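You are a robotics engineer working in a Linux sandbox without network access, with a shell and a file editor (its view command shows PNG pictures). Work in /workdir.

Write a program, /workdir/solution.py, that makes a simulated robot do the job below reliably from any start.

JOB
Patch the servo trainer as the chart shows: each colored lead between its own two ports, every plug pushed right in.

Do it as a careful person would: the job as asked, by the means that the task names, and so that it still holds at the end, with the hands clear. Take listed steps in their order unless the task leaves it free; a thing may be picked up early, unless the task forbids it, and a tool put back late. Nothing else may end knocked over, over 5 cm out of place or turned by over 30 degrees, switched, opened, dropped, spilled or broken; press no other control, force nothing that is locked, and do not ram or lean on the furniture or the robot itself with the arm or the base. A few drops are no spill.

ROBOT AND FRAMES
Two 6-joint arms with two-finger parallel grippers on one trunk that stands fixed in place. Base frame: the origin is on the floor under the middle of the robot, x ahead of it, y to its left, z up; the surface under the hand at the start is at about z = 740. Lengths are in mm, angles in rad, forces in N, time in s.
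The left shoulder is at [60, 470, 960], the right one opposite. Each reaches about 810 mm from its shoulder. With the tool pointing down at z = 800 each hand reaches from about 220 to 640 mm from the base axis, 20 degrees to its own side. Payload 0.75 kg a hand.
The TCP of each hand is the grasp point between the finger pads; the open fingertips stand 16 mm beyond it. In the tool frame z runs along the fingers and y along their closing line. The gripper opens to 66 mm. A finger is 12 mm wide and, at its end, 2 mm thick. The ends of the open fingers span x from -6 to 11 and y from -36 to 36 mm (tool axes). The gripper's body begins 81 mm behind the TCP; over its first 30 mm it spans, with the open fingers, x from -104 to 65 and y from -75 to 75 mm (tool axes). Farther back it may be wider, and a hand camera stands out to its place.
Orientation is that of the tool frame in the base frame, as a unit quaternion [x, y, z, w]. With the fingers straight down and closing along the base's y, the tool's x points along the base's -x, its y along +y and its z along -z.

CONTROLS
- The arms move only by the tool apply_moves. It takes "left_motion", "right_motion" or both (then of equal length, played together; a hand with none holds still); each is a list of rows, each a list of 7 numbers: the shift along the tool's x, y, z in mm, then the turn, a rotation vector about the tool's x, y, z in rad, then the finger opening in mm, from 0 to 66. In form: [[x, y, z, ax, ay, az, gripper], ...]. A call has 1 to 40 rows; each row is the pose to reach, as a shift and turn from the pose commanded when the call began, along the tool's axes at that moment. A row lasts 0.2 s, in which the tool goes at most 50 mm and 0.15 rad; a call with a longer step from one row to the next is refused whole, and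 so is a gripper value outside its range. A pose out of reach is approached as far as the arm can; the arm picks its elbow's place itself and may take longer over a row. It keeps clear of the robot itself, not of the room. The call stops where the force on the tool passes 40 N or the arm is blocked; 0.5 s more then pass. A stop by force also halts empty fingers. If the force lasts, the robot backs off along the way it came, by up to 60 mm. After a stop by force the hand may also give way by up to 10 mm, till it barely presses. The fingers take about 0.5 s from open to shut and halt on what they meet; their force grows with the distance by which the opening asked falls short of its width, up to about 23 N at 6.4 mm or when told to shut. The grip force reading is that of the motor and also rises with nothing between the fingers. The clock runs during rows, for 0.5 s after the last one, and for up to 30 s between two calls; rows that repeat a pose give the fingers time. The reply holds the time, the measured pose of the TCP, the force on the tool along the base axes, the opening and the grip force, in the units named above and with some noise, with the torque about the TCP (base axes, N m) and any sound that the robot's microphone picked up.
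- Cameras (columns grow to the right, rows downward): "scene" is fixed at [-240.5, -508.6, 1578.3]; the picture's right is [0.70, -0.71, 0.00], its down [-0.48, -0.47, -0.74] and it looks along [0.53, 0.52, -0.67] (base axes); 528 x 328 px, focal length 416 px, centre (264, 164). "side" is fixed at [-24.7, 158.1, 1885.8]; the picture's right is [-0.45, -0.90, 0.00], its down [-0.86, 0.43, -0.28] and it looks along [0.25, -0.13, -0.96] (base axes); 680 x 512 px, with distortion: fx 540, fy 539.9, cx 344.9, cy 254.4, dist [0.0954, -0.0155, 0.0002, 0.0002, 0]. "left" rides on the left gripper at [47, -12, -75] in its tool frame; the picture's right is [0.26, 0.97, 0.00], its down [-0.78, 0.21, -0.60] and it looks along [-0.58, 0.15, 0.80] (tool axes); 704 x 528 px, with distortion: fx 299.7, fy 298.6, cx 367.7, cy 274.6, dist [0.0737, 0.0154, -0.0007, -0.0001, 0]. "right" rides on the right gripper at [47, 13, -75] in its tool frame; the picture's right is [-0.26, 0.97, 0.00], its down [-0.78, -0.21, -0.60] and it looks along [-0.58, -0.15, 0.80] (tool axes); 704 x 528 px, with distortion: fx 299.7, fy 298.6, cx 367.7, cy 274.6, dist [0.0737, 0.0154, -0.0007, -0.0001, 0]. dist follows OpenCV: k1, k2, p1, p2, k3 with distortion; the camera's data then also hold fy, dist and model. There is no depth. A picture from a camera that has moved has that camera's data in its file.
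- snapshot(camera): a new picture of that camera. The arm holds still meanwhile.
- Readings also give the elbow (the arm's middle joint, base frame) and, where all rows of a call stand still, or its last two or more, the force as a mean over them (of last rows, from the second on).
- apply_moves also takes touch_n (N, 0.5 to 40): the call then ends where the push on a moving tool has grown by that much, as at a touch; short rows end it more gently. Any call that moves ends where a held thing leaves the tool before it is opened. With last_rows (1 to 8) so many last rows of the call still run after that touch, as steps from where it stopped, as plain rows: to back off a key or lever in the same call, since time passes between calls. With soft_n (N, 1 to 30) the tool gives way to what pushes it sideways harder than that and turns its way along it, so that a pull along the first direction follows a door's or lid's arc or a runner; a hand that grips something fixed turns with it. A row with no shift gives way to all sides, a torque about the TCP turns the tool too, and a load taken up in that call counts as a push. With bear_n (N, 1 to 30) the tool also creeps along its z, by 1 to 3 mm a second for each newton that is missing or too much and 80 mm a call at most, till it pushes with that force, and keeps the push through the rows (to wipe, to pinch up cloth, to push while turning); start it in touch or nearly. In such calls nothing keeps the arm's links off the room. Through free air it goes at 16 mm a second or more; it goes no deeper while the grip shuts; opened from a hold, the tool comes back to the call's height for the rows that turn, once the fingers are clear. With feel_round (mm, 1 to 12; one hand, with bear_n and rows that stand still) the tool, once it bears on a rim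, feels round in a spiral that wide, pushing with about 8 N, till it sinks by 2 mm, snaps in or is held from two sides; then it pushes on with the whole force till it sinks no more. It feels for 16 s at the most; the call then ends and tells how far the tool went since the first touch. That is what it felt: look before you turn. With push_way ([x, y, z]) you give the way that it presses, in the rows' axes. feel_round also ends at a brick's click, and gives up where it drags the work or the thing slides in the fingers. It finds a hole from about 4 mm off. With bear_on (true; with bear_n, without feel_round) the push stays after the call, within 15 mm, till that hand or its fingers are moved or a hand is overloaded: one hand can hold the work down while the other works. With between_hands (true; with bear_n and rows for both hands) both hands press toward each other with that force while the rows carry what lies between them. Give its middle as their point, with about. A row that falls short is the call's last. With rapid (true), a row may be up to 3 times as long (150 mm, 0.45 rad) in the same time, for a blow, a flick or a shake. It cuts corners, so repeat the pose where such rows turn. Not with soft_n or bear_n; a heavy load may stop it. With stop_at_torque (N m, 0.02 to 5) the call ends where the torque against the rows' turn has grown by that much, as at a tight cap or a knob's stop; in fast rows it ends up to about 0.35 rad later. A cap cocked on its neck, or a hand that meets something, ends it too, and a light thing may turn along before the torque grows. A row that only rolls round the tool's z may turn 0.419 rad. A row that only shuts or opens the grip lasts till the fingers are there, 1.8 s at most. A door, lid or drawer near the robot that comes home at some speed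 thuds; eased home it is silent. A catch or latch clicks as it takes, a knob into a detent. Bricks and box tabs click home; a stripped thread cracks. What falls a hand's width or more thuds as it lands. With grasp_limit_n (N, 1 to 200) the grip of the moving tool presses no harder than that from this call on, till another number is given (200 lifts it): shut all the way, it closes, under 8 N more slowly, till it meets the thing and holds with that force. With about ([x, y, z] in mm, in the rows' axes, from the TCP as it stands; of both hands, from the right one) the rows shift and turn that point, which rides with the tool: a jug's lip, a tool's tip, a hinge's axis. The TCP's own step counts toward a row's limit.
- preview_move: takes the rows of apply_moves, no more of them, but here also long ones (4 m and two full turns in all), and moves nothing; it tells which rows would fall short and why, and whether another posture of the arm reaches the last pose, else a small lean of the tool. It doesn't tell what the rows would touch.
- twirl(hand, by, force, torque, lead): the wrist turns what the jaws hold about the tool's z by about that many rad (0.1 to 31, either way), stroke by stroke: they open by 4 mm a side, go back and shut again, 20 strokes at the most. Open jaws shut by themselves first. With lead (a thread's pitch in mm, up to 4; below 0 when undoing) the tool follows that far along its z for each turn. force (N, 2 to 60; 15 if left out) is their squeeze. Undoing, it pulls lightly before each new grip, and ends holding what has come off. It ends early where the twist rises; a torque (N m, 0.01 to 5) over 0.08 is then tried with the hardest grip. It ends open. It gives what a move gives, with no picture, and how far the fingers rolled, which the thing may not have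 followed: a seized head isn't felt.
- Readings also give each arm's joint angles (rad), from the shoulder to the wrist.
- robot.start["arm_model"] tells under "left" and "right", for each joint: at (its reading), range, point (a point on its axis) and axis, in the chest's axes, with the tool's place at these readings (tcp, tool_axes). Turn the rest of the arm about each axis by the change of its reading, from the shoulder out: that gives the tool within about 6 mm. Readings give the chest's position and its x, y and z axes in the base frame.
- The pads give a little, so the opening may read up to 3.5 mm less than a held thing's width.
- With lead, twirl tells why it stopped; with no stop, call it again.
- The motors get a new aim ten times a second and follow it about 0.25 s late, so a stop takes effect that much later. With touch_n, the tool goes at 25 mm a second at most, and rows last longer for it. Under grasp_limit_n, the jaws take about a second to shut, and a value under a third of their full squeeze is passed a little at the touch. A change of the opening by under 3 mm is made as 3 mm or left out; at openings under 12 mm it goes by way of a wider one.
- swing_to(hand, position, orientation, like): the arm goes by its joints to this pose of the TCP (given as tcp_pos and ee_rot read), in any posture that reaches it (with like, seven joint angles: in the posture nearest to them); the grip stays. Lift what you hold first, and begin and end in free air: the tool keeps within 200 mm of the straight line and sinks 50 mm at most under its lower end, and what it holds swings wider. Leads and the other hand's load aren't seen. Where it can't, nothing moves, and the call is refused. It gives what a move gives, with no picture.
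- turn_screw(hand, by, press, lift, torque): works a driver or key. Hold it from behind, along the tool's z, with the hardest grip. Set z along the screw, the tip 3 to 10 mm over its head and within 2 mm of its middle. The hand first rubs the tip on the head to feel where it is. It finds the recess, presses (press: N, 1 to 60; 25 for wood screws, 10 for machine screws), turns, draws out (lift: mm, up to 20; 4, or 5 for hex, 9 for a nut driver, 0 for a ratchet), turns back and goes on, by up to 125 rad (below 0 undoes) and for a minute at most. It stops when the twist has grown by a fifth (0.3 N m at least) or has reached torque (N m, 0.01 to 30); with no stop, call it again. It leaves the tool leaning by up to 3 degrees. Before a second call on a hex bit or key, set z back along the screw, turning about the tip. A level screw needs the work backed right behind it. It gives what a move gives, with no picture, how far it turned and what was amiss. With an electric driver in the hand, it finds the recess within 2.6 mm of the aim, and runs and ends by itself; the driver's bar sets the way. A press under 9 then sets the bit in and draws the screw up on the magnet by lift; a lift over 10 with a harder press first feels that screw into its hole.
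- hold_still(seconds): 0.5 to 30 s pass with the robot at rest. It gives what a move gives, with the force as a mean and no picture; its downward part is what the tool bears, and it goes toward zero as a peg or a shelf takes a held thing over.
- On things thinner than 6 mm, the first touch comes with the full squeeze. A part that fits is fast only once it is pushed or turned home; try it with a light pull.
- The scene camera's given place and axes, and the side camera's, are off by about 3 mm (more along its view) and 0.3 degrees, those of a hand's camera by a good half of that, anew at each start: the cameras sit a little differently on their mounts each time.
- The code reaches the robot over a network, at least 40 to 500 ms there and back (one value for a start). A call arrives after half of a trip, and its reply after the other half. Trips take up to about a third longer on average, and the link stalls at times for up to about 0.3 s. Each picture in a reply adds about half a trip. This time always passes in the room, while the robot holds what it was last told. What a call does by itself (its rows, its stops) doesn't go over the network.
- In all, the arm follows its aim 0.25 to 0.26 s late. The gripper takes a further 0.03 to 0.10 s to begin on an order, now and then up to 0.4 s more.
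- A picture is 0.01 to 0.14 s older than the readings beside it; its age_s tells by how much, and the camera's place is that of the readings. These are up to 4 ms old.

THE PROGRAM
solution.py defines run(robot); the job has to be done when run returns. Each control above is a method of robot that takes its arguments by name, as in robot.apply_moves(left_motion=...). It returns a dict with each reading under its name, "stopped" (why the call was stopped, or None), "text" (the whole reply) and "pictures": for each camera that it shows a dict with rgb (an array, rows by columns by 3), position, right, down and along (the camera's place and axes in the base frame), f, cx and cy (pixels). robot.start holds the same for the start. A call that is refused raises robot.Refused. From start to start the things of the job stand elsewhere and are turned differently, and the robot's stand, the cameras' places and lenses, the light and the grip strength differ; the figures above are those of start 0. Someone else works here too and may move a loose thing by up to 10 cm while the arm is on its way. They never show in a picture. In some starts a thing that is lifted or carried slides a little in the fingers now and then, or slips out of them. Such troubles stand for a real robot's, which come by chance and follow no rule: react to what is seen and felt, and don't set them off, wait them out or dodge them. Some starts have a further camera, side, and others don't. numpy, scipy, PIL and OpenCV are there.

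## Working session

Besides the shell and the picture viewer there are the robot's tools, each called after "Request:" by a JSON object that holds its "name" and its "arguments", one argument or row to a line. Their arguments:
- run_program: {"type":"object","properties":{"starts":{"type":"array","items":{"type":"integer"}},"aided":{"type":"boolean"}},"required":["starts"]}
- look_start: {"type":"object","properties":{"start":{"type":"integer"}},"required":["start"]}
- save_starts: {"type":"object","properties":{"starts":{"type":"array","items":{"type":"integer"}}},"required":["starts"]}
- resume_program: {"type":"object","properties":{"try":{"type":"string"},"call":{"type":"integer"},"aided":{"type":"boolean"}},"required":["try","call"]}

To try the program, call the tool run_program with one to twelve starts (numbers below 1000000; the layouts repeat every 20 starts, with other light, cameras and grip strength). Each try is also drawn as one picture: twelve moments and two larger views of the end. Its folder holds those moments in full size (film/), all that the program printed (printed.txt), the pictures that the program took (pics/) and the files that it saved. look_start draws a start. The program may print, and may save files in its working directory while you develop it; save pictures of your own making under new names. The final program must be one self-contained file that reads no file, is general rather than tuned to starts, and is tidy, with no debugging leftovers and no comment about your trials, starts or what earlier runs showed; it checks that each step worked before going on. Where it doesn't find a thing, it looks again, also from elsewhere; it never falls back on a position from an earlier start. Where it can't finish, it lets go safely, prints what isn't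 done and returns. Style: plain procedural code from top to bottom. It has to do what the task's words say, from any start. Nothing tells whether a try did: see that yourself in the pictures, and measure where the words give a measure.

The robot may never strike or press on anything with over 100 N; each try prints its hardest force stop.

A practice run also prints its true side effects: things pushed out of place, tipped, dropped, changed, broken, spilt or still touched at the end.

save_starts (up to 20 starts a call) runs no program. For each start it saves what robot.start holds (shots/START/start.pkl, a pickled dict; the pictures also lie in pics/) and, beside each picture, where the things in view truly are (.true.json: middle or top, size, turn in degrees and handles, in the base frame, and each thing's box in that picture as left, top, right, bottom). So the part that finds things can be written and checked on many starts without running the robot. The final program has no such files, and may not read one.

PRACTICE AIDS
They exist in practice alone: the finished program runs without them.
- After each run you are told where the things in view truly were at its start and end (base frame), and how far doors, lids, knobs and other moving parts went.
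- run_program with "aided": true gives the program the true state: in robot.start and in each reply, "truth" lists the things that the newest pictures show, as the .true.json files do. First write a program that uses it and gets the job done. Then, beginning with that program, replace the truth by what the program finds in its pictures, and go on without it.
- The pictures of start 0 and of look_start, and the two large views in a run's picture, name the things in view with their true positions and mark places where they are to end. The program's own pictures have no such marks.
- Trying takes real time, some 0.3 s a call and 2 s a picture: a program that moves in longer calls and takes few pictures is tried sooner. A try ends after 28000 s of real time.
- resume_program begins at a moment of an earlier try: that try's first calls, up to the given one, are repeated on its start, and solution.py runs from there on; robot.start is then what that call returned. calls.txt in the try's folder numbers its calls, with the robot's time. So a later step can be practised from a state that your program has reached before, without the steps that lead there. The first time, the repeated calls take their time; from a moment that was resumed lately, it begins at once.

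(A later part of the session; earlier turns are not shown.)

Request:
{"name": "run_program", "arguments": {
  "starts": [136,140,142,145,146,147,148,149,152,153,155,157]
}}

```text
start 136: the program ran to its end; ended at 1299 s after 818 calls; force stops 0; side effects: none; picture: runs/027_start136/film.png
truly, at the start (base frame, mm): red lead middle [260.0, 275.0, 743.0]; red plug middle [255.0, 428.0, 747.0], turned 173.0 degrees; red plug middle [262.0, 122.0, 747.0], turned 11.0 degrees; yellow lead middle [313.0, -175.0, 743.0]; yellow plug middle [320.0, -23.0, 747.0], turned 168.0 degrees; yellow plug middle [308.0, -328.0, 747.0], turned 168.0 degrees; blue lead middle [257.0, -166.0, 743.0]; blue plug middle [272.0, -14.0, 747.0], turned 167.0 degrees; blue plug middle [251.0, -319.0, 747.0], turned 4.0 degrees; black lead middle [364.0, 279.0, 743.0]; black plug middle [334.0, 429.0, 747.0], turned 18.0 degrees; black plug middle [386.0, 128.0, 747.0], turned -178.0 degrees; green lead middle [498.0, -99.0, 743.0]; green plug middle [506.0, 164.0, 747.0], turned 169.0 degrees; green plug middle [492.0, -361.0, 747.0], turned 169.0 degrees; orange lead middle [370.0, -15.0, 743.0]
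truly, at the end (base frame, mm): red lead middle [424.0, 272.0, 778.0]; red plug middle [513.0, 307.0, 787.0], turned 59.0 degrees; red plug middle [513.0, 237.0, 787.0], turned 4.0 degrees; yellow lead middle [423.0, 109.0, 785.0]; yellow plug middle [513.0, 77.0, 787.0], turned -24.0 degrees; yellow plug middle [513.0, 148.0, 787.0], turned 83.0 degrees; blue lead middle [424.0, -47.0, 778.0]; blue plug middle [513.0, -12.0, 787.0], turned 92.0 degrees; blue plug middle [513.0, -82.0, 787.0], turned -92.0 degrees; black lead middle [429.0, -153.0, 774.0]; black plug middle [513.0, -127.0, 787.0], turned -91.0 degrees; black plug middle [513.0, -198.0, 787.0], turned -90.0 degrees; green lead middle [388.0, -102.0, 761.0]; green plug middle [513.0, 33.0, 787.0], turned -88.0 degrees; green plug middle [513.0, -242.0, 787.0], turned 102.0 degrees; orange lead middle [377.0, -44.0, 755.0]
All twelve plugs are right in.

start 140: the program ran to its end; ended at 1354 s after 805 calls; force stops 0; side effects: none; picture: runs/027_start140/film.png
truly, at the start (base frame, mm): red lead middle [226.0, 364.0, 743.0]; red plug middle [236.0, 517.0, 747.0], turned 167.0 degrees; red plug middle [214.0, 212.0, 747.0], turned 6.0 degrees; yellow lead middle [396.0, -269.0, 743.0]; yellow plug middle [408.0, -117.0, 747.0], turned 166.0 degrees; yellow plug middle [386.0, -422.0, 747.0], turned 166.0 degrees; blue lead middle [297.0, -177.0, 743.0]; blue plug middle [286.0, -24.0, 747.0], turned 177.0 degrees; blue plug middle [317.0, -329.0, 747.0], turned 14.0 degrees; black lead middle [288.0, 334.0, 743.0]; black plug middle [298.0, 487.0, 747.0], turned 3.0 degrees; black plug middle [269.0, 182.0, 747.0], turned 166.0 degrees; green lead middle [413.0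, -57.0, 743.0]; green plug middle [394.0, 205.0, 747.0], turned 175.0 degrees; green plug middle [434.0, -320.0, 747.0], turned 175.0 degrees; orange lead middle [373.0, 47.0, 743.0]
truly, at the end (base frame, mm): red lead middle [374.0, 328.0, 779.0]; red plug middle [463.0, 358.0, 787.0], turned 94.0 degrees; red plug middle [463.0, 287.0, 787.0], turned 127.0 degrees; yellow lead middle [376.0, 157.0, 771.0]; yellow plug middle [463.0, 198.0, 787.0], turned 75.0 degrees; yellow plug middle [463.0, 127.0, 787.0], turned 115.0 degrees; blue lead middle [374.0, 1.0, 778.0]; blue plug middle [463.0, 38.0, 787.0], turned 89.0 degrees; blue plug middle [463.0, -32.0, 787.0], turned -103.0 degrees; black lead middle [400.0, -125.0, 767.0]; black plug middle [463.0, -77.0, 787.0], turned 90.0 degrees; black plug middle [463.0, -148.0, 787.0], turned -130.0 degrees; green lead middle [350.0, -33.0, 756.0]; green plug middle [463.0, 83.0, 787.0], turned 75.0 degrees; green plug middle [463.0, -193.0, 787.0], turned -99.0 degrees; orange lead middle [349.0, 31.0, 763.0]
All twelve plugs are right in.

start 142: the program ran to its end; ended at 1326 s after 917 calls; force stops 0; side effects: patch black a on the floor; patch black b on the floor; picture: runs/027_start142/film.png
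truly, at the start (base frame, mm): red lead middle [279.0, 355.0, 743.0]; red plug middle [273.0, 508.0, 747.0], turned 173.0 degrees; red plug middle [283.0, 202.0, 747.0], turned 12.0 degrees; yellow lead middle [336.0, -175.0, 743.0]; yellow plug middle [334.0, -22.0, 747.0], turned 172.0 degrees; yellow plug middle [340.0, -328.0, 747.0], turned 171.0 degrees; blue lead middle [269.0, -210.0, 743.0]; blue plug middle [259.0, -57.0, 747.0], turned 176.0 degrees; blue plug middle [286.0, -362.0, 747.0], turned 13.0 degrees; black lead middle [296.0, 204.0, 743.0]; black plug middle [316.0, 355.0, 747.0], turned -1.0 degrees; black plug middle [267.0, 53.0, 747.0], turned 162.0 degrees; green lead middle [347.0, 118.0, 743.0]; green plug middle [355.0, 381.0, 747.0], turned 169.0 degrees; green plug middle [341.0, -145.0, 747.0], turned 169.0 degrees; orange lead middle [464.0, 107.0, 743.0]
truly, at the end (base frame, mm): red lead middle [423.0, 322.0, 777.0]; red plug middle [512.0, 358.0, 787.0], turned 89.0 degrees; red plug middle [513.0, 288.0, 787.0], turned 100.0 degrees; yellow lead middle [482.0, 148.0, 782.0]; yellow plug middle [513.0, 127.0, 787.0], turned 91.0 degrees; yellow plug middle [513.0, 198.0, 787.0], turned -92.0 degrees; blue lead middle [424.0, 1.0, 781.0]; blue plug middle [513.0, 38.0, 787.0], turned 89.0 degrees; blue plug middle [513.0, -32.0, 787.0], turned 91.0 degrees; black lead middle [270.0, -57.0, 9.0]; black plug middle [323.0, -172.0, 7.0], turned -128.0 degrees; green lead middle [450.0, 0.0, 781.0]; green plug middle [513.0, 83.0, 787.0], turned -17.0 degrees; green plug middle [513.0, -192.0, 787.0], turned 113.0 degrees; orange lead middle [381.0, 14.0, 755.0]; orange plug middle [513.0, 243.0, 787.0], turned -83.0 degrees
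Not done: black in port 9, black in port 10.

start 145: the program ran to its end; ended at 1059 s after 751 calls; force stops 0; side effects: none; picture: runs/027_start145/film.png
truly, at the start (base frame, mm): red lead middle [217.0, 160.0, 743.0]; red plug middle [213.0, 313.0, 747.0], turned 172.0 degrees; red plug middle [219.0, 7.0, 747.0], turned 11.0 degrees; yellow lead middle [369.0, -397.0, 743.0]; yellow plug middle [416.0, -252.0, 747.0], turned 153.0 degrees; yellow plug middle [324.0, -543.0, 747.0], turned 152.0 degrees; blue lead middle [235.0, -213.0, 743.0]; blue plug middle [253.0, -61.0, 747.0], turned 166.0 degrees; blue plug middle [224.0, -365.0, 747.0], turned 3.0 degrees; black lead middle [286.0, 184.0, 743.0]; black plug middle [286.0, 337.0, 747.0], turned 7.0 degrees; black plug middle [277.0, 31.0, 747.0], turned 170.0 degrees; green lead middle [371.0, -164.0, 743.0]; green plug middle [422.0, 94.0, 747.0], turned 159.0 degrees; green plug middle [322.0, -422.0, 747.0], turned 160.0 degrees; orange lead middle [360.0, 88.0, 743.0]
truly, at the end (base frame, mm): red lead middle [374.0, 222.0, 778.0]; red plug middle [463.0, 257.0, 787.0], turned 90.0 degrees; red plug middle [463.0, 188.0, 787.0], turned -5.0 degrees; yellow lead middle [374.0, 61.0, 774.0]; yellow plug middle [463.0, 98.0, 787.0], turned 89.0 degrees; yellow plug middle [463.0, 28.0, 787.0], turned 111.0 degrees; blue lead middle [374.0, -99.0, 778.0]; blue plug middle [463.0, -62.0, 787.0], turned -88.0 degrees; blue plug middle [463.0, -132.0, 787.0], turned -93.0 degrees; black lead middle [373.0, -209.0, 778.0]; black plug middle [463.0, -178.0, 787.0], turned 141.0 degrees; black plug middle [463.0, -248.0, 787.0], turned -93.0 degrees; green lead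 middle [340.0, -157.0, 760.0]; green plug middle [463.0, -18.0, 787.0], turned 86.0 degrees; green plug middle [463.0, -292.0, 787.0], turned 87.0 degrees; orange lead middle [329.0, -77.0, 757.0]
All twelve plugs are right in.

start 146: the program ran to its end; ended at 1781 s after 1027 calls; force stops 1, the hardest at 42 N; side effects: patch yellow a on the floor; picture: runs/027_start146/film.png
truly, at the start (base frame, mm): red lead middle [272.0, 197.0, 743.0]; red plug middle [268.0, 350.0, 747.0], turned 173.0 degrees; red plug middle [275.0, 44.0, 747.0], turned 11.0 degrees; yellow lead middle [356.0, -301.0, 743.0]; yellow plug middle [331.0, -150.0, 747.0], turned -180.0 degrees; yellow plug middle [383.0, -451.0, 747.0], turned 180.0 degrees; blue lead middle [288.0, -203.0, 743.0]; blue plug middle [289.0, -49.0, 747.0], turned 173.0 degrees; blue plug middle [295.0, -355.0, 747.0], turned 10.0 degrees; black lead middle [356.0, 302.0, 743.0]; black plug middle [371.0, 454.0, 747.0], turned 1.0 degrees; black plug middle [332.0, 151.0, 747.0], turned 164.0 degrees; green lead middle [418.0, -113.0, 743.0]; green plug middle [385.0, 148.0, 747.0], turned 178.0 degrees; green plug middle [453.0, -373.0, 747.0], turned 178.0 degrees; orange lead middle [479.0, 89.0, 743.0]
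truly, at the end (base frame, mm): red lead middle [423.0, 273.0, 778.0]; red plug middle [513.0, 308.0, 787.0], turned 90.0 degrees; red plug middle [512.0, 238.0, 787.0], turned 81.0 degrees; yellow lead middle [289.0, -24.0, 25.0]; yellow plug middle [269.0, 84.0, 7.0], turned -140.0 degrees; yellow plug middle [213.0, 10.0, 54.0], turned -155.0 degrees; blue lead middle [425.0, -49.0, 776.0]; blue plug middle [513.0, -13.0, 787.0], turned 90.0 degrees; blue plug middle [513.0, -83.0, 787.0], turned -96.0 degrees; black lead middle [423.0, -158.0, 778.0]; black plug middle [513.0, -127.0, 787.0], turned -107.0 degrees; black plug middle [513.0, -197.0, 787.0], turned -179.0 degrees; green lead middle [388.0, -102.0, 760.0]; green plug middle [513.0, 33.0, 787.0], turned -91.0 degrees; green plug middle [513.0, -242.0, 787.0], turned -174.0 degrees; orange lead middle [392.0, -45.0, 756.0]
Not done: yellow in port 4, yellow in port 5.

start 147: the program ran to its end; ended at 1385 s after 838 calls; force stops 1, the hardest at 40 N; side effects: none; picture: runs/027_start147/film.png
truly, at the start (base frame, mm): red lead middle [217.0, 277.0, 743.0]; red plug middle [198.0, 429.0, 747.0], turned 178.0 degrees; red plug middle [234.0, 125.0, 747.0], turned 16.0 degrees; yellow lead middle [358.0, -229.0, 743.0]; yellow plug middle [400.0, -82.0, 747.0], turned 156.0 degrees; yellow plug middle [314.0, -376.0, 747.0], turned 17.0 degrees; blue lead middle [209.0, -134.0, 743.0]; blue plug middle [201.0, 19.0, 747.0], turned 176.0 degrees; blue plug middle [225.0, -286.0, 747.0], turned 13.0 degrees; black lead middle [283.0, 361.0, 743.0]; black plug middle [282.0, 514.0, 747.0], turned 7.0 degrees; black plug middle [275.0, 208.0, 747.0], turned 170.0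 degrees; green lead middle [314.0, 66.0, 743.0]; green plug middle [315.0, 330.0, 747.0], turned 170.0 degrees; green plug middle [314.0, -196.0, 747.0], turned 171.0 degrees; orange lead middle [409.0, 158.0, 743.0]
truly, at the end (base frame, mm): red lead middle [374.0, 369.0, 775.0]; red plug middle [463.0, 408.0, 787.0], turned 88.0 degrees; red plug middle [463.0, 338.0, 787.0], turned -92.0 degrees; yellow lead middle [374.0, 215.0, 775.0]; yellow plug middle [463.0, 247.0, 787.0], turned 89.0 degrees; yellow plug middle [463.0, 178.0, 787.0], turned 93.0 degrees; blue lead middle [374.0, 51.0, 778.0]; blue plug middle [463.0, 87.0, 787.0], turned 60.0 degrees; blue plug middle [463.0, 18.0, 787.0], turned -125.0 degrees; black lead middle [391.0, -86.0, 768.0]; black plug middle [463.0, -98.0, 787.0], turned 78.0 degrees; black plug middle [463.0, -28.0, 787.0], turned 92.0 degrees; green lead middle [351.0, 30.0, 765.0]; green plug middle [463.0, 133.0, 787.0], turned 160.0 degrees; green plug middle [463.0, -142.0, 787.0], turned 89.0 degrees; orange lead middle [325.0, 60.0, 755.0]
All twelve plugs are right in.

start 148: the program ran to its end; ended at 1418 s after 848 calls; force stops 0; side effects: none; picture: runs/027_start148/film.png
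truly, at the start (base frame, mm): red lead middle [272.0, 281.0, 743.0]; red plug middle [269.0, 434.0, 747.0], turned 172.0 degrees; red plug middle [274.0, 128.0, 747.0], turned 11.0 degrees; yellow lead middle [423.0, -255.0, 743.0]; yellow plug middle [473.0, -111.0, 747.0], turned 145.0 degrees; yellow plug middle [379.0, -402.0, 747.0], turned -8.0 degrees; blue lead middle [285.0, -247.0, 743.0]; blue plug middle [294.0, -94.0, 747.0], turned 170.0 degrees; blue plug middle [284.0, -400.0, 747.0], turned 7.0 degrees; black lead middle [425.0, 373.0, 743.0]; black plug middle [393.0, 523.0, 747.0], turned 28.0 degrees; black plug middle [447.0, 222.0, 747.0], turned 151.0 degrees; green lead middle [414.0, 54.0, 744.0]; green plug middle [365.0, 312.0, 747.0], turned 180.0 degrees; green plug middle [463.0, -204.0, 747.0], turned -66.0 degrees; orange lead middle [377.0, 69.0, 742.0]
truly, at the end (base frame, mm): red lead middle [423.0, 323.0, 780.0]; red plug middle [513.0, 358.0, 787.0], turned 89.0 degrees; red plug middle [513.0, 287.0, 787.0], turned -87.0 degrees; yellow lead middle [436.0, 149.0, 775.0]; yellow plug middle [513.0, 197.0, 787.0], turned 90.0 degrees; yellow plug middle [513.0, 128.0, 787.0], turned 90.0 degrees; blue lead middle [427.0, 1.0, 769.0]; blue plug middle [513.0, 38.0, 787.0], turned 90.0 degrees; blue plug middle [513.0, -33.0, 787.0], turned -91.0 degrees; black lead middle [444.0, -114.0, 777.0]; black plug middle [513.0, -77.0, 787.0], turned 90.0 degrees; black plug middle [513.0, -148.0, 787.0], turned 90.0 degrees; green lead middle [416.0, -13.0, 767.0]; green plug middle [513.0, 83.0, 787.0], turned -52.0 degrees; green plug middle [513.0, -192.0, 787.0], turned -98.0 degrees; orange lead middle [416.0, 51.0, 766.0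]
All twelve plugs are right in.

start 149: the program ran to its end; ended at 2490 s after 1651 calls; force stops 2, the hardest at 40 N; side effects: none; picture: runs/027_start149/film.png
truly, at the start (base frame, mm): red lead middle [267.0, 266.0, 743.0]; red plug middle [256.0, 419.0, 747.0], turned 174.0 degrees; red plug middle [275.0, 113.0, 747.0], turned 13.0 degrees; yellow lead middle [440.0, -300.0, 743.0]; yellow plug middle [437.0, -147.0, 747.0], turned 172.0 degrees; yellow plug middle [446.0, -453.0, 747.0], turned 172.0 degrees; blue lead middle [346.0, -253.0, 743.0]; blue plug middle [342.0, -100.0, 747.0], turned 175.0 degrees; blue plug middle [359.0, -405.0, 747.0], turned 12.0 degrees; black lead middle [445.0, 178.0, 744.0]; black plug middle [492.0, 312.0, 747.0], turned 163.0 degrees; black plug middle [320.0, 116.0, 747.0], turned 162.0 degrees; green lead middle [479.0, -6.0, 744.0]; green plug middle [414.0, 248.0, 747.0], turned -148.0 degrees; green plug middle [504.0, -267.0, 747.0], turned 179.0 degrees; orange lead middle [384.0, 54.0, 743.0]
truly, at the end (base frame, mm): red lead middle [454.0, 228.0, 785.0]; red plug middle [513.0, 307.0, 787.0], turned 91.0 degrees; red plug middle [513.0, 237.0, 787.0], turned -110.0 degrees; yellow lead middle [425.0, 112.0, 771.0]; yellow plug middle [513.0, 148.0, 787.0], turned 20.0 degrees; yellow plug middle [513.0, 77.0, 787.0], turned 113.0 degrees; blue lead middle [424.0, -48.0, 779.0]; blue plug middle [513.0, -12.0, 787.0], turned 89.0 degrees; blue plug middle [513.0, -83.0, 787.0], turned -156.0 degrees; black lead middle [401.0, 68.0, 762.0]; black plug middle [463.0, 193.0, 760.0], turned -55.0 degrees; black plug middle [365.0, 8.0, 761.0], turned 83.0 degrees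; green lead middle [404.0, -76.0, 763.0]; green plug middle [513.0, 32.0, 787.0], turned -87.0 degrees; green plug middle [513.0, -242.0, 787.0], turned 150.0 degrees; orange lead middle [371.0, -49.0, 755.0]

start 152: the program ran to its end; ended at 2521 s after 1651 calls; force stops 1, the hardest at 40 N; side effects: none; picture: runs/027_start152/film.png
truly, at the start (base frame, mm): red lead middle [326.0, 348.0, 743.0]; red plug middle [365.0, 496.0, 747.0], turned 156.0 degrees; red plug middle [286.0, 201.0, 747.0], turned -5.0 degrees; yellow lead middle [350.0, -252.0, 743.0]; yellow plug middle [332.0, -100.0, 747.0], turned 178.0 degrees; yellow plug middle [371.0, -404.0, 747.0], turned 177.0 degrees; blue lead middle [267.0, -201.0, 743.0]; blue plug middle [253.0, -49.0, 747.0], turned 178.0 degrees; blue plug middle [288.0, -353.0, 747.0], turned 15.0 degrees; black lead middle [412.0, 355.0, 743.0]; black plug middle [406.0, 506.0, 747.0], turned 14.0 degrees; black plug middle [390.0, 204.0, 747.0], turned 161.0 degrees; green lead middle [427.0, 93.0, 743.0]; green plug middle [471.0, 353.0, 747.0], turned 167.0 degrees; green plug middle [382.0, -166.0, 747.0], turned 162.0 degrees; orange lead middle [476.0, 56.0, 743.0]
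truly, at the end (base frame, mm): red lead middle [448.0, 239.0, 788.0]; red plug middle [513.0, 307.0, 787.0], turned 90.0 degrees; red plug middle [513.0, 238.0, 787.0], turned -125.0 degrees; yellow lead middle [420.0, 109.0, 782.0]; yellow plug middle [513.0, 147.0, 787.0], turned -87.0 degrees; yellow plug middle [509.0, 77.0, 787.0], turned -81.0 degrees; blue lead middle [425.0, -47.0, 775.0]; blue plug middle [513.0, -12.0, 787.0], turned 88.0 degrees; blue plug middle [513.0, -83.0, 787.0], turned -145.0 degrees; black lead middle [427.0, -151.0, 772.0]; black plug middle [513.0, -127.0, 787.0], turned -86.0 degrees; black plug middle [513.0, -198.0, 787.0], turned 124.0 degrees; green lead middle [441.0, -27.0, 783.0]; green plug middle [513.0, -242.0, 787.0], turned 51.0 degrees; green plug middle [390.0, 207.0, 757.0], turned 154.0 degrees; orange lead middle [374.0, -31.0, 757.0]

start 153: the program ran to its end; ended at 1396 s after 885 calls; force stops 2, the hardest at 40 N; side effects: none; picture: runs/027_start153/film.png
truly, at the start (base frame, mm): red lead middle [249.0, 375.0, 743.0]; red plug middle [246.0, 528.0, 747.0], turned 172.0 degrees; red plug middle [251.0, 222.0, 747.0], turned 11.0 degrees; yellow lead middle [335.0, -162.0, 743.0]; yellow plug middle [313.0, -11.0, 747.0], turned 179.0 degrees; yellow plug middle [360.0, -314.0, 747.0], turned 179.0 degrees; blue lead middle [253.0, -140.0, 743.0]; blue plug middle [246.0, 13.0, 747.0], turned 175.0 degrees; blue plug middle [267.0, -292.0, 747.0], turned 12.0 degrees; black lead middle [350.0, 302.0, 743.0]; black plug middle [304.0, 447.0, 747.0], turned 24.0 degrees; black plug middle [388.0, 153.0, 747.0], turned -172.0 degrees; green lead middle [458.0, 89.0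, 744.0]; green plug middle [464.0, 350.0, 747.0], turned 173.0 degrees; green plug middle [472.0, -172.0, 747.0], turned 10.0 degrees; orange lead middle [471.0, 54.0, 743.0]
truly, at the end (base frame, mm): red lead middle [424.0, 373.0, 778.0]; red plug middle [513.0, 407.0, 787.0], turned 91.0 degrees; red plug middle [513.0, 338.0, 787.0], turned -94.0 degrees; yellow lead middle [423.0, 215.0, 778.0]; yellow plug middle [513.0, 248.0, 787.0], turned -92.0 degrees; yellow plug middle [513.0, 177.0, 787.0], turned -90.0 degrees; blue lead middle [424.0, 51.0, 777.0]; blue plug middle [513.0, 88.0, 787.0], turned -89.0 degrees; blue plug middle [513.0, 18.0, 787.0], turned 90.0 degrees; black lead middle [445.0, -63.0, 768.0]; black plug middle [513.0, -28.0, 787.0], turned 90.0 degrees; black plug middle [513.0, -98.0, 787.0], turned 90.0 degrees; green lead middle [387.0, -6.0, 763.0]; green plug middle [513.0, 132.0, 787.0], turned -90.0 degrees; green plug middle [513.0, -142.0, 787.0], turned -90.0 degrees; orange lead middle [373.0, 54.0, 756.0]
All twelve plugs are right in.

start 155: the program ran to its end; ended at 1258 s after 843 calls; force stops 0; side effects: none; picture: runs/027_start155/film.png
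truly, at the start (base frame, mm): red lead middle [221.0, 247.0, 743.0]; red plug middle [215.0, 400.0, 747.0], turned 173.0 degrees; red plug middle [225.0, 94.0, 747.0], turned 12.0 degrees; yellow lead middle [288.0, -261.0, 743.0]; yellow plug middle [277.0, -108.0, 747.0], turned 175.0 degrees; yellow plug middle [300.0, -413.0, 747.0], turned 174.0 degrees; blue lead middle [228.0, -230.0, 743.0]; blue plug middle [241.0, -77.0, 747.0], turned 168.0 degrees; blue plug middle [224.0, -382.0, 747.0], turned 5.0 degrees; black lead middle [317.0, 221.0, 743.0]; black plug middle [293.0, 372.0, 747.0], turned 16.0 degrees; black plug middle [332.0, 69.0, 747.0], turned 179.0 degrees; green lead middle [427.0, 3.0, 744.0]; green plug middle [394.0, 260.0, 747.0], turned 8.0 degrees; green plug middle [436.0, -251.0, 747.0], turned 156.0 degrees; orange lead middle [419.0, 58.0, 743.0]
truly, at the end (base frame, mm): red lead middle [374.0, 223.0, 778.0]; red plug middle [463.0, 258.0, 787.0], turned -77.0 degrees; red plug middle [463.0, 187.0, 787.0], turned 12.0 degrees; yellow lead middle [373.0, 55.0, 784.0]; yellow plug middle [462.0, 27.0, 787.0], turned 91.0 degrees; yellow plug middle [463.0, 98.0, 787.0], turned 90.0 degrees; blue lead middle [373.0, -103.0, 780.0]; blue plug middle [463.0, -62.0, 787.0], turned -90.0 degrees; blue plug middle [463.0, -133.0, 787.0], turned -104.0 degrees; black lead middle [373.0, -208.0, 777.0]; black plug middle [463.0, -177.0, 787.0], turned 130.0 degrees; black plug middle [463.0, -247.0, 787.0], turned 90.0 degrees; green lead middle [337.0, -147.0, 761.0]; green plug middle [463.0, -18.0, 787.0], turned -88.0 degrees; green plug middle [463.0, -292.0, 787.0], turned 91.0 degrees; orange lead middle [329.0, -85.0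, 755.0]
All twelve plugs are right in.

start 157: the program ran to its end; ended at 1319 s after 796 calls; force stops 0; side effects: none; picture: runs/027_start157/film.png
truly, at the start (base frame, mm): red lead middle [283.0, 239.0, 743.0]; red plug middle [277.0, 392.0, 747.0], turned 173.0 degrees; red plug middle [288.0, 86.0, 747.0], turned 12.0 degrees; yellow lead middle [338.0, -294.0, 743.0]; yellow plug middle [318.0, -143.0, 747.0], turned 19.0 degrees; yellow plug middle [363.0, -446.0, 747.0], turned -179.0 degrees; blue lead middle [265.0, -256.0, 743.0]; blue plug middle [252.0, -104.0, 747.0], turned 178.0 degrees; blue plug middle [285.0, -408.0, 747.0], turned 15.0 degrees; black lead middle [373.0, 198.0, 745.0]; black plug middle [345.0, 348.0, 747.0], turned 8.0 degrees; black plug middle [438.0, 61.0, 751.0], turned -159.0 degrees; green lead middle [440.0, 18.0, 743.0]; green plug middle [448.0, 281.0, 747.0], turned 169.0 degrees; green plug middle [434.0, -245.0, 747.0], turned 169.0 degrees; orange lead middle [382.0, 20.0, 743.0]
truly, at the end (base frame, mm): red lead middle [424.0, 271.0, 778.0]; red plug middle [513.0, 308.0, 787.0], turned 90.0 degrees; red plug middle [513.0, 237.0, 787.0], turned -130.0 degrees; yellow lead middle [423.0, 106.0, 787.0]; yellow plug middle [513.0, 78.0, 787.0], turned 95.0 degrees; yellow plug middle [513.0, 148.0, 787.0], turned 87.0 degrees; blue lead middle [467.0, -77.0, 777.0]; blue plug middle [513.0, -13.0, 787.0], turned 89.0 degrees; blue plug middle [513.0, -82.0, 787.0], turned 129.0 degrees; black lead middle [426.0, -152.0, 775.0]; black plug middle [513.0, -198.0, 787.0], turned 90.0 degrees; black plug middle [513.0, -127.0, 787.0], turned 89.0 degrees; green lead middle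 [390.0, -91.0, 760.0]; green plug middle [513.0, 33.0, 787.0], turned -89.0 degrees; green plug middle [513.0, -242.0, 787.0], turned 109.0 degrees; orange lead middle [378.0, -40.0, 760.0]
All twelve plugs are right in.
```

```bash
cd /workdir; cp -r src old/src_027; grep -vE "creep|ring|socket|seated|grip check|sight|swung|search done; missing set" runs/027_start142/log.txt | cut -c1-170 | head -70
```

```text
[4 v-1] trainer guess [522.  67. 740.]
[23 v8] left [531.9  76.  740.8] [ 0.   0.   0.4 -4.5 -1.  -0.6  0.3  1.6 -0.9 -0.3 -0.   0.6]
[43 v17] right [524.6  67.  741.4] [ 1.3  0.  -0.6 -1.9 -1.8  0.8  1.5  2.7  3.   0.3 -0.   0.8]
[43 v17] slide 0.0
[67 v27] JOB orange (-65,402,7.0,92) -> 2 left (-3, 25, 0, 0) 0.6 True False -107.0
[71 v28] hover (-67,398,6.5,92) h47 s1.00 e23 r8 p8 t2 ((4, 25, 0, 0), np.float64(3.6)) True
[76 v28] grip [-0.2  0.8 -0.4] 13.0 [-1.4 -0.5  5. ]
[118 v31] JOB orange (-46,-307,7.0,-89) -> 11 right (-3, 15, 10, 0) 3.5 True False -107.0
[120 v32] hover (-42,-308,7.0,-88) h48 s1.00 e24 r9 p12 t5 ((-3, 15, 10, 0), np.float32(4.4)) True
[125 v32] grip [-1.4  2.5 -0.4] 12.9 [-5.2 -3.9  3.1]
[193 v37] JOB green (-167,308,7.3,89) -> 5 left (-3, 25, 0, 0) 0.0 True False -107.0
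[197 v38] hover (-165,310,6.8,89) h34 s0.71 e17 r3 p12 t4 ((-3, 25, 0, 0), np.float32(0.7)) True
[202 v38] grip [ 0.5  0.4 -0.4] 12.9 [-1.1 -0.2  8.7]
[243 v41] JOB green (-180,-210,7.0,-91) -> 10 right (-3, 25, 0, 0) 2.9 True False -107.0
[245 v42] hover (-176,-212,6.7,-91) h35 s0.73 e19 r4 p10 t5 ((4, 25, 0, 0), np.float32(4.3)) True
[250 v42] grip [-0.4  1.3  2. ] 12.9 [-6.  -7.3  6.4]
[319 v47] JOB red (-244,440,7.6,92) -> 0 left (-3, 25, 0, 0) 1.6 True False -107.0
[323 v48] hover (-246,437,6.6,92) h47 s1.00 e23 r8 p17 t5 ((-3, 25, 0, 0), np.float64(4.5)) True
[328 v48] grip [-0.6 -0.1 -0.5] 12.7 [-2.  -0.1  4.4]
[388 v53] JOB red (-231,145,7.0,-124) -> 1 left (4, 25, 0, 0) 2.5 True False -107.0
[390 v54] hover (-233,143,6.8,-124) h44 s0.92 e21 r7 p8 t5 ((4, 25, 0, 0), np.float32(2.7)) True
[395 v54] grip [0.  0.6 0.2] 12.9 [ 2.9  2.2 11.2]
[434 v57] JOB blue (-258,-125,7.0,93) -> 6 right (-3, 25, 0, 0) 5.6 True False -107.0
[438 v58] hover (-262,-130,6.6,95) h47 s0.98 e24 r9 p9 t5 ((-3, 25, 0, 0), np.float64(7.1)) True
[443 v58] grip [ 1.1 -0.2  0.9] 13.0 [-2.7 -3.6  4.4]
[512 v63] JOB blue (-232,-178,6.9,-125) -> 7 left (-3, 25, 10, 0) 7.3 True False -107.0
[516 v64] hover (-231,-178,7.0,-125) h34 s0.74 e20 r7 p7 t5 ((-3, 25, 10, 0), np.float64(8.7)) True
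[521 v64] grip [0.2 1.8 1.8] 13.4 [ 5.4 -9.1  0.5]
[587 v69] JOB yellow (-182,-378,6.9,-87) -> 3 right (-3, 25, 0, 0) 10.0 False False -107.0
[589 v70] hover (-177,-380,6.6,-87) h48 s1.00 e24 r9 p16 t4 ((4, 25, 0, 0), np.float32(12.0)) True
[594 v70] grip [-0.3  0.9 -0.5] 12.9 [-4.2 -3.4  2.8]
[596 v70] lay down at (-190,-200,8.1,-90)
[605 v71] JOB yellow (-214,-230,7.0,-99) -> 3 left (-3, 35, 10, 0) 8.0 True False -107.0
[609 v72] hover (-213,-232,6.6,-99) h44 s0.92 e20 r9 p11 t0 ((-3, 35, 10, 0), np.float64(8.3)) True
[614 v72] grip [-0.2  0.5  2.5] 13.5 [  7.6 -12.7  -0.1]
[660 v75] JOB yellow (-135,6,7.0,127) -> 4 left (-3, 25, 0, 180) 15.3 False False -107.0
[662 v76] hover (-139,5,11.8,127) h29 s0.67 e10 r7 p12 t0 ((-3, 25, 0, 180), np.float64(16.4)) True
[667 v76] grip [-0.3  0.7  0.8] 13.1 [ 0.9 -1.3  6.3]
[669 v76] lay down at (-135,80,8.0,90)
[678 v77] JOB yellow (-136,75,7.0,82) -> 4 left (4, 25, 0, 0) 1.1 True False -107.0
[680 v78] hover (-138,75,6.7,82) h41 s0.87 e17 r2 p6 t3 ((4, 25, 0, 0), np.float32(3.0)) True
[685 v78] grip [-0.   0.3  0.3] 12.9 [-6.2  8.   4.1]
[718 v80] BACK OFF [12.9  0.2  0.4]
[764 v83] JOB black (-203,287,6.9,81) -> 9 left (-3, 25, 0, 0) 10.0 False False -107.0
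[766 v84] hover (-205,285,6.7,81) h43 s0.91 e23 r8 p11 t4 ((-3, 25, 0, 0), np.float32(10.4)) True
[771 v84] grip [ 0.1 -0.5 -0.2] 12.9 [ 1.3 -1.9  5.1]
[773 v84] lay down at (-190,-160,8.0,-60)
[774 v84] THUD thud
[780 v84] THUD thud, thud
[781 v84] THUD thud
[821 v102] travel failed -27.659825613700605
[823 v102] travel failed -27.78653913010737
[917 v141] END 1326.4 [0, 1, 2, 3, 4, 5, 6, 7, 10, 11] cpu 117 MB 338
```

View /workdir/runs/027_start142/film.png

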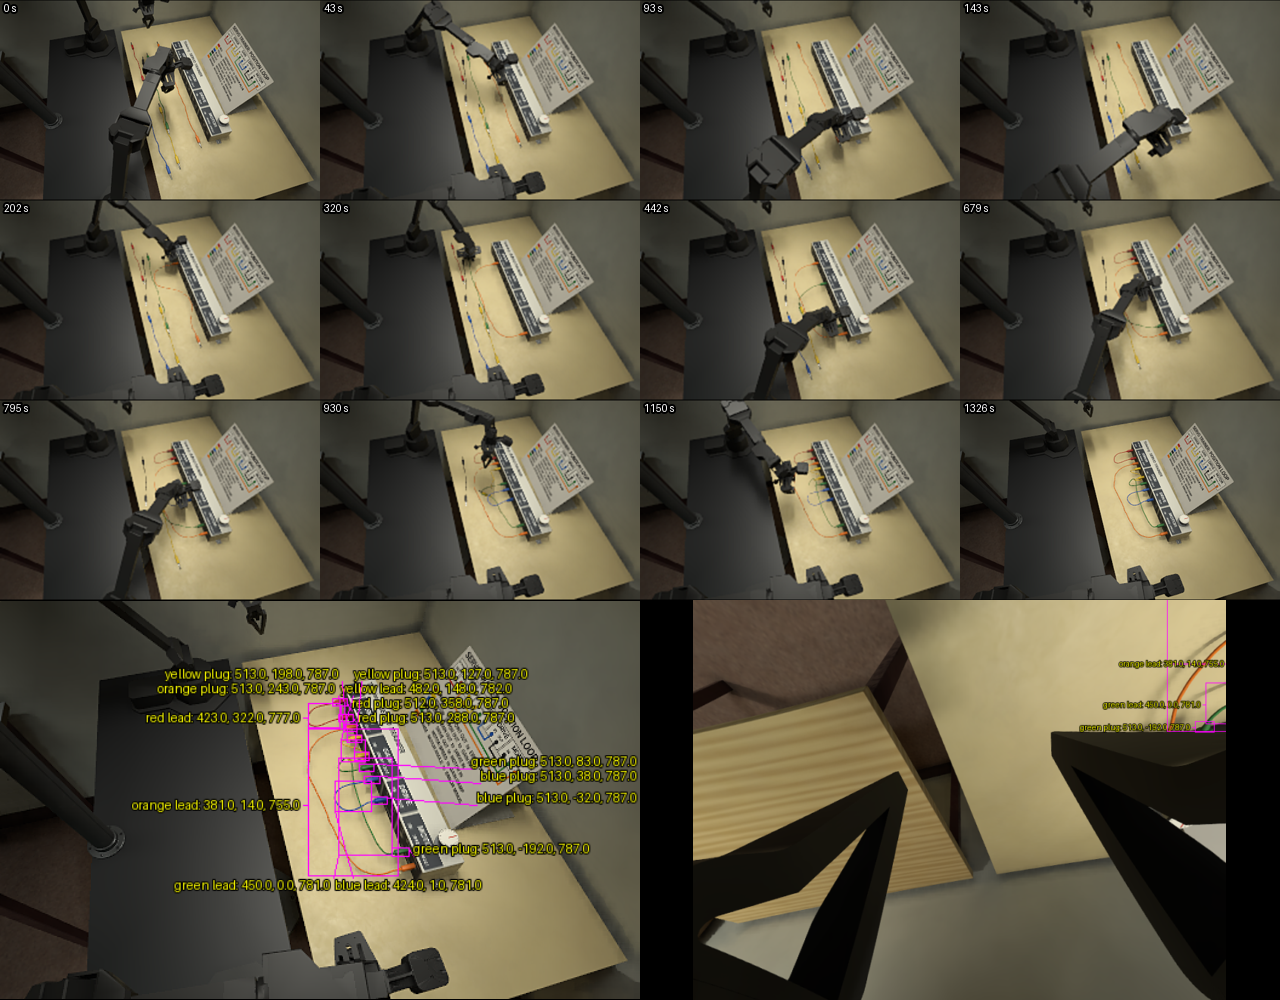

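```bash
cd /workdir; for s in 146 149 152; do echo == $s; grep -vE "creep|ring|socket|seated|grip check|sight|swung|search done; missing set|hover \(|\] grip \[" runs/027_start$s/log.txt | cut -c1-150 | head -75; done
```

```text
== 146
[4 v-1] trainer guess [525.  10. 740.]
[23 v8] left [521.4   0.7 740.8] [ 0.  -0.2  0.1  3.  -2.2 -0.1 -0.5  0.5  0.9  0.  -0.2  0.1]
[43 v17] right [529.7  10.  741.6] [-0.9 -0.2  0.   2.2 -2.3  0.1  0.7 -0.7  0.1  0.1 -0.2  0.1]
[43 v17] slide 0.0
[67 v27] TUG orange [ -25.5 -180.5] [-200.   -0.] [-132.4 -201.6] right (0, 5, -10, 0) 13.4
[67 v27] travel failed -14.80886077308358
[71 v28] cord offset [ 1.5 -1.5]
[76 v28] pinched 3.1 [-0.1 -1.8 -1.8] [-8.8 -6.5  4.2]
[79 v28] pulled 2.1 [ 0.7 -4.2 19.3]
[97 v34] JOB green (-68,-375,7.0,-83) -> 10 right (-3, 25, 10, 0) 1.7 True False -107.0
[150 v38] JOB green (-131,132,6.9,101) -> 5 left (-3, 25, 0, 0) 2.7 True False -107.0
[197 v42] JOB orange (-71,403,7.0,94) -> 2 left (-3, 25, 0, 0) 0.0 True False -107.0
[249 v46] JOB orange (-193,-271,7.0,-75) -> 11 right (-3, 25, 0, 0) 4.5 True False -107.0
[295 v50] JOB red (-251,330,7.0,91) -> 0 left (-3, 25, 0, 0) 1.0 True False -107.0
[375 v56] JOB red (-228,139,7.0,-122) -> 1 left (-3, 25, 0, 0) 0.1 True False -107.0
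[455 v61] STOP stopped in row 2 (left hand): the force on the tool passed its limit at 42 N (the readings are from after the stop); the commanded pose
[457 v61] STOP stopped in row 1 (left hand): the held thing left the tool; the commanded pose is now the measured one []
[480 v63] JOB blue (-224,-356,7.1,-89) -> 7 right (-3, 25, 0, 0) 2.2 True False -107.0
[534 v67] JOB blue (-260,5,7.0,136) -> 6 right (-3, 25, 0, 0) 4.3 True False -107.0
[605 v72] STOP stopped in row 2 (right hand): the arm was blocked; the commanded pose is now the measured one []
[635 v74] JOB black (-186,147,7.0,-97) -> 9 left (-3, 25, 0, 0) 10.0 False False -107.0
[646 v75] lay down at (-190,-40,8.0,-60)
[657 v76] JOB black (-189,-41,7.0,-63) -> 9 right (-3, 25, 10, 0) 2.5 True False -157.0
[708 v81] JOB black (-232,-47,7.0,124) -> 8 right (4, 25, 0, 0) 1.0 True False -107.0
[754 v85] JOB yellow (-139,-447,6.9,-72) -> 3 right (-3, 25, 0, 0) 10.0 False False -107.0
[763 v86] lay down at (-190,80,8.1,60)
[770 v86] THUD thud, thud, thud, thud
[830 v113] search done; missing {'yellow'}
[894 v142] search done; missing {'yellow'}
[960 v171] search done; missing {'yellow'}
[1026 v200] search done; missing {'yellow'}
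[1027 v200] END 1781.0 [0, 1, 2, 5, 6, 7, 8, 9, 10, 11] cpu 114 MB 371
== 149
[4 v-1] trainer guess [522.   7. 740.]
[23 v8] left [522.8  16.6 741. ] [ 0.   0.1 -0.1 -2.1  1.5 -0.7  0.4  0.3  0.5 -0.5 -0.2  0.7]
[43 v17] right [519.5  12.8 742.3] [ 0.8 -0.3 -0.3 -1.4 -0.1  0.7  1.5  0.8  2.3  0.2  0.1  0.7]
[43 v17] slide 0.0
[67 v27] JOB green (-99,230,7.0,114) -> 5 left (-3, 25, 0, 0) 2.5 True False -107.0
[105 v30] STOP stopped in row 2 (left hand): the force on the tool passed its limit at 40 N (the readings are from after the stop); the commanded pose
[138 v33] JOB blue (-177,-122,6.9,93) -> 6 right (-3, 25, 0, 0) 3.1 True False -157.0
[190 v38] JOB blue (-213,-193,6.9,-121) -> 7 right (-3, 25, -10, 0) 3.4 True False -107.0
[236 v42] JOB orange (-150,398,6.9,92) -> 2 left (-3, 25, 0, 0) 0.1 True False -107.0
[289 v46] JOB red (-246,111,6.9,-87) -> 1 left (-3, 25, -10, 0) 2.8 True False -107.0
[341 v50] JOB yellow (-83,-168,7.0,92) -> 3 right (-3, 25, 0, 0) 10.0 False False -207.0
[352 v51] lay down at (-190,40,8.3,90)
[363 v52] JOB yellow (-189,46,6.9,94) -> 3 left (-3, 15, 0, 0) 2.9 True False -157.0
[411 v56] TUG green [ -72.  -165.5] [-153.9  127.7] [-129.9 -135.7] right (0, 5, 0, 180) 10.3
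[413 v57] cord offset [0. 3.]
[418 v57] pinched 2.4 [ 1.6 -1.  -0.1] [5.  5.4 9.1]
[421 v57] pulled 2.4 [0.7 1.7 4.1]
[427 v58] JOB orange (-123,-302,7.0,-85) -> 11 right (-3, 25, 0, 0) 1.0 True False -107.0
[475 v62] JOB green (-127,-184,7.0,-36) -> 10 right (4, 25, 0, 0) 1.6 True False -107.0
[523 v66] JOB yellow (-182,-56,7.0,-99) -> 4 left (4, 25, 0, 0) 6.6 True False -107.0
[527 v67] not seen from hover
[534 v69] JOB yellow (-272,28,7.0,-158) -> 4 left (-3, 25, 10, 0) 1.5 True False -107.0
[580 v73] JOB black (-27,291,7.0,67) -> 9 left (-3, 25, -10, 0) 12.9 False False -107.0
[580 v73] travel failed -8.422353125630039
[591 v74] lay down at (-190,-160,8.9,-60)
[602 v75] JOB red (-169,22,6.9,-109) -> 0 left (-3, 25, 0, 0) 1.4 True False -107.0
[657 v79] JOB black (-124,144,6.9,-65) -> 9 left (-3, 25, 0, 180) 11.3 False False -107.0
[661 v81] not seen from hover
[663 v82] JOB black (-125,146,7.0,-64) -> 9 left (-3, 25, 0, 180) 11.3 False False -107.0
[665 v83] not seen from hover
[723 v110] search done; missing {'black'}
[723 v110] JOB black (-158,276,7.2,-103) -> 8 left (-3, 25, 0, 0) 10.2 False False -107.0
[732 v111] lay down at (-190,0,8.0,0)
[757 v118] JOB black (-179,25,7.0,-14) -> 9 right (-3, 25, 10, 0) 1.6 True False -207.0
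[769 v119] STOP stopped in row 8 (right hand): the held thing left the tool; the commanded pose is now the measured one []
[769 v119] lay down at (-182,24,9.7,-15)
[831 v146] search done; missing {'black'}
[843 v152] TUG black [-307.5  520. ] [115.5 -95.8] [-237.1  470.5] left (0, 5, -20, 180) 17.8
[844 v152] travel failed -7.484612589475489
[848 v153] cord offset [ 1.5 -7.5]
[853 v153] pinched 0.0 [-0.6 -0.8  1.5] [0.8 0.6 4.9]
[856 v153] pulled 0.0 [-6.6  1.2  3.9]
[918 v180] search done; missing {'black'}
[918 v180] JOB black (-88,17,7.0,-151) -> 8 right (-3, 25, 10, 180) 13.2 False False -107.0
[929 v182] draw back -30.467624726780883
[933 v182] THUD thud
[933 v182] STOP stopped in row 11 (right hand): the held thing left the tool; the commanded pose is now the measured one ['heard: thud']
[933 v182] lay down at (-115,13,7.9,35)
[995 v209] search done; missing {'black'}
[1007 v215] TUG black [-301.5 -263. ] [141.3 -50.4] [-243.8 -245.3] right (0, 5, 20, 0) 17.3
[1009 v216] cord offset [-3.  0.]
[1014 v216] pinched 0.0 [ 1.  -0.3  0.4] [0.5 0.9 3.4]
[1017 v216] pulled 0.0 [-4.6 -1.5  3.7]
[1037 v223] JOB black (-152,-19,7.0,128) -> 9 right (4, 25, -10, 0) 5.2 True False -207.0
[1049 v224] STOP stopped in row 13 (right hand): the held thing left the tool; the commanded pose is now the measured one []
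[1049 v224] lay down at (-158,-17,10.3,135)
[1111 v251] search done; missing {'black'}
[1123 v257] TUG black [-303.  403.] [ 154.  -127.6] [-245.3  428.9] left (0, 5, 20, 0) 19.5
[1124 v257] travel failed -2.354391211991441
[1128 v258] cord offset [  3.  -10.5]
[1133 v258] pinched 0.0 [ 0.2 -0.6 -0.1] [ 4.1 -2.2 10.7]
[1136 v258] pulled 0.0 [-2.9  1.8  3.8]
[1198 v285] search done; missing {'black'}
[1212 v291] TUG black [-307.5 -176. ] [ 84.7 -70.2] [-241.4 -230.9] right (0, 5, 20, 0) 19.1
[1214 v292] cord offset [-9. 18.]
[1272 v319] search done; missing {'black'}
[1284 v325] TUG black [-303. -455.] [70.   0.4] [-249.5 -455.7] right (0, 5, 20, 0) 17.4
[1286 v326] cord offset [ -6. -57.]
[1344 v353] search done; missing {'black'}
[1344 v353] JOB black (-152,-23,6.9,-47) -> 8 right (4, 25, 10, 0) 5.3 True False -107.0
[1348 v355] not seen from hover
[1350 v356] search done; missing {'black'}
[1350 v356] JOB black (-152,-12,7.0,99) -> 8 right (-9, 25, 0, 0) 4.0 True False -107.0
[1360 v357] STOP stopped in row 20 (right hand): the held thing left the tool; the commanded pose is now the measured one []
[1360 v357] lay down at (-156,-8,4.8,110)
== 152
[4 v-1] trainer guess [510.   4. 740.]
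[23 v8] left [505.5  -2.4 741.4] [ 0.  -0.4  0.1  3.4  2.3 -0.3  0.4 -1.1 -0.4  0.3  0.1  0.3]
[43 v17] right [520.4  14.  742.9] [-0.2 -0.2  0.1  2.1 -1.6 -1.1  0.1 -1.7 -1.7  0.  -0.1 -1.1]
[43 v17] slide 0.0
[67 v27] JOB blue (-231,-352,7.0,-84) -> 7 right (-3, 25, 0, 0) 1.2 True False -107.0
[116 v31] JOB blue (-297,-80,7.1,177) -> 6 right (-9, 25, 0, 0) 5.8 True False -107.0
[189 v37] JOB green (-49,330,7.1,85) -> 5 left (-3, 25, -10, 0) 8.1 True False -107.0
[197 v38] pick failed
[209 v42] JOB green (-49,331,7.0,84) -> 5 left (-9, 25, -10, 0) 8.6 True False -107.0
[215 v43] pick failed
[227 v47] JOB black (-127,201,7.0,-100) -> 9 left (-3, 25, 0, 0) 10.0 False False -157.0
[236 v48] lay down at (-190,-80,8.0,-90)
[247 v49] JOB black (-178,-82,7.0,-85) -> 9 right (4, 25, 0, 0) 2.5 True False -107.0
[253 v50] pick failed
[259 v51] TUG orange [ -27. -200.] [-200.    -2.5] [-123.  -229.5] right (0, 5, 10, 180) 12.2
[259 v51] travel failed -13.210379997782198
[263 v52] cord offset [-3.   1.5]
[268 v52] pinched 3.1 [ 0.5 -0.6 -1.9] [-2.6 -3.2  8.2]
[271 v52] pulled 2.7 [2.4 2.3 4. ]
[289 v58] JOB orange (-162,-286,7.0,-50) -> 11 right (4, 25, 0, 0) 4.3 True False -107.0
[338 v62] JOB orange (-66,346,7.0,89) -> 2 left (-3, 25, -10, 0) 4.0 True False -107.0
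[344 v63] pick failed
[350 v64] JOB black (-178,-83,7.0,-85) -> 9 right (-3, 15, 0, 0) 2.4 True False -107.0
[389 v67] BACK OFF [12.8  0.  -0.6]
[446 v72] JOB black (-198,-23,7.0,111) -> 8 right (-3, 25, 10, 0) 1.5 True False -107.0
[496 v76] JOB orange (-66,341,7.0,87) -> 2 left (4, 25, -10, 0) 2.6 True False -107.0
[534 v79] STOP stopped in row 2 (left hand): the force on the tool passed its limit at 40 N (the readings are from after the stop); the commanded pose
[567 v82] JOB red (-230,198,6.9,-105) -> 1 left (-3, 25, 0, 0) 1.7 True False -107.0
[614 v86] JOB green (-51,313,7.0,84) -> 5 left (4, 25, -10, 0) 5.4 True False -107.0
[663 v90] JOB red (-169,427,7.0,101) -> 0 left (-3, 25, 0, 0) 1.4 True False -107.0
[667 v91] not seen from hover
[671 v93] JOB red (-232,171,7.0,138) -> 0 left (-3, 25, -10, 0) 3.6 True False -107.0
[725 v97] JOB green (-182,-156,7.0,-100) -> 10 right (-3, 25, 0, 0) 5.2 True False -107.0
[729 v98] not seen from hover
[731 v99] JOB green (-189,36,7.0,-110) -> 10 left (4, 25, 0, 0) 11.1 False False -107.0
[742 v100] lay down at (-190,-40,8.0,-30)
[753 v101] JOB green (-185,-30,7.0,-70) -> 10 right (-3, 25, 10, 0) 4.4 True False -107.0
[763 v102] STOP stopped in row 18 (right hand): the held thing left the tool; the commanded pose is now the measured one []
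[763 v102] lay down at (-188,-31,4.0,-70)
[769 v103] JOB green (-67,-142,7.1,-59) -> 10 right (-9, 25, 10, 0) 4.0 True False -107.0
[771 v104] not seen from hover
[773 v105] JOB green (-64,-149,7.0,-52) -> 10 right (-9, 25, 0, 0) 5.4 True False -107.0
[775 v106] not seen from hover
[801 v118] travel failed -10.966888890521773
[803 v118] travel failed -3.2791449746583794
[818 v124] JOB yellow (-195,-118,7.0,96) -> 3 right (-3, 25, 0, 180) 10.6 False False -107.0
[827 v125] lay down at (-160,40,8.0,150)
[838 v126] JOB yellow (-170,51,7.0,121) -> 3 left (4, 15, 10, 0) 6.9 True False -107.0
[894 v133] JOB yellow (-207,-40,7.1,-119) -> 4 left (4, 25, 0, 0) 1.4 True False -107.0
[940 v137] JOB green (-42,-152,6.9,-102) -> 10 right (4, 15, -10, 180) 16.0 False False -107.0
[944 v138] not seen from hover
[954 v143] JOB green (-74,-130,7.0,-82) -> 10 right (-9, 15, 10, 0) 6.8 True False -107.0
[956 v144] not seen from hover
[982 v156] travel failed -10.944197811755885
[984 v156] travel failed -3.6481237038344716
[1007 v166] travel failed -0.3357085421082502
[1017 v170] search done; missing {'green'}
[1053 v185] travel failed -10.715566943120848
[1055 v185] travel failed -3.34771093496272
[1078 v195] travel failed -1.4535569577103615
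[1088 v199] search done; missing {'green'}
[1094 v202] TUG green [-21. 109.] [-65.5 -24.8] [-32.8 139.7] left (0, 5, -20, 0) 18.1
[1095 v202] travel failed -14.326057685168102
[1099 v203] cord offset [-18.   0.]
[1099 v203] travel failed -11.497423828569438
[1116 v209] JOB green (-77,-137,7.1,-73) -> 10 right (4, 25, 10, 0) 3.7 True False -107.0
[1116 v209] travel failed -0.5517515081147337
[1120 v210] not seen from hover
[1122 v211] JOB green (-76,-142,7.0,-72) -> 10 right (-3, 25, 10, 0) 5.9 True False -107.0
[1124 v212] not seen from hover
[1150 v224] travel failed -10.919521515382257
[1152 v224] travel failed -3.569696425776101
[1167 v230] JOB green (-56,-143,7.0,-114) -> 10 right (32, 15, -10, 180) 23.0 False False -107.0
[1169 v231] not seen from hover
[1195 v243] travel failed -10.864529751271334
```

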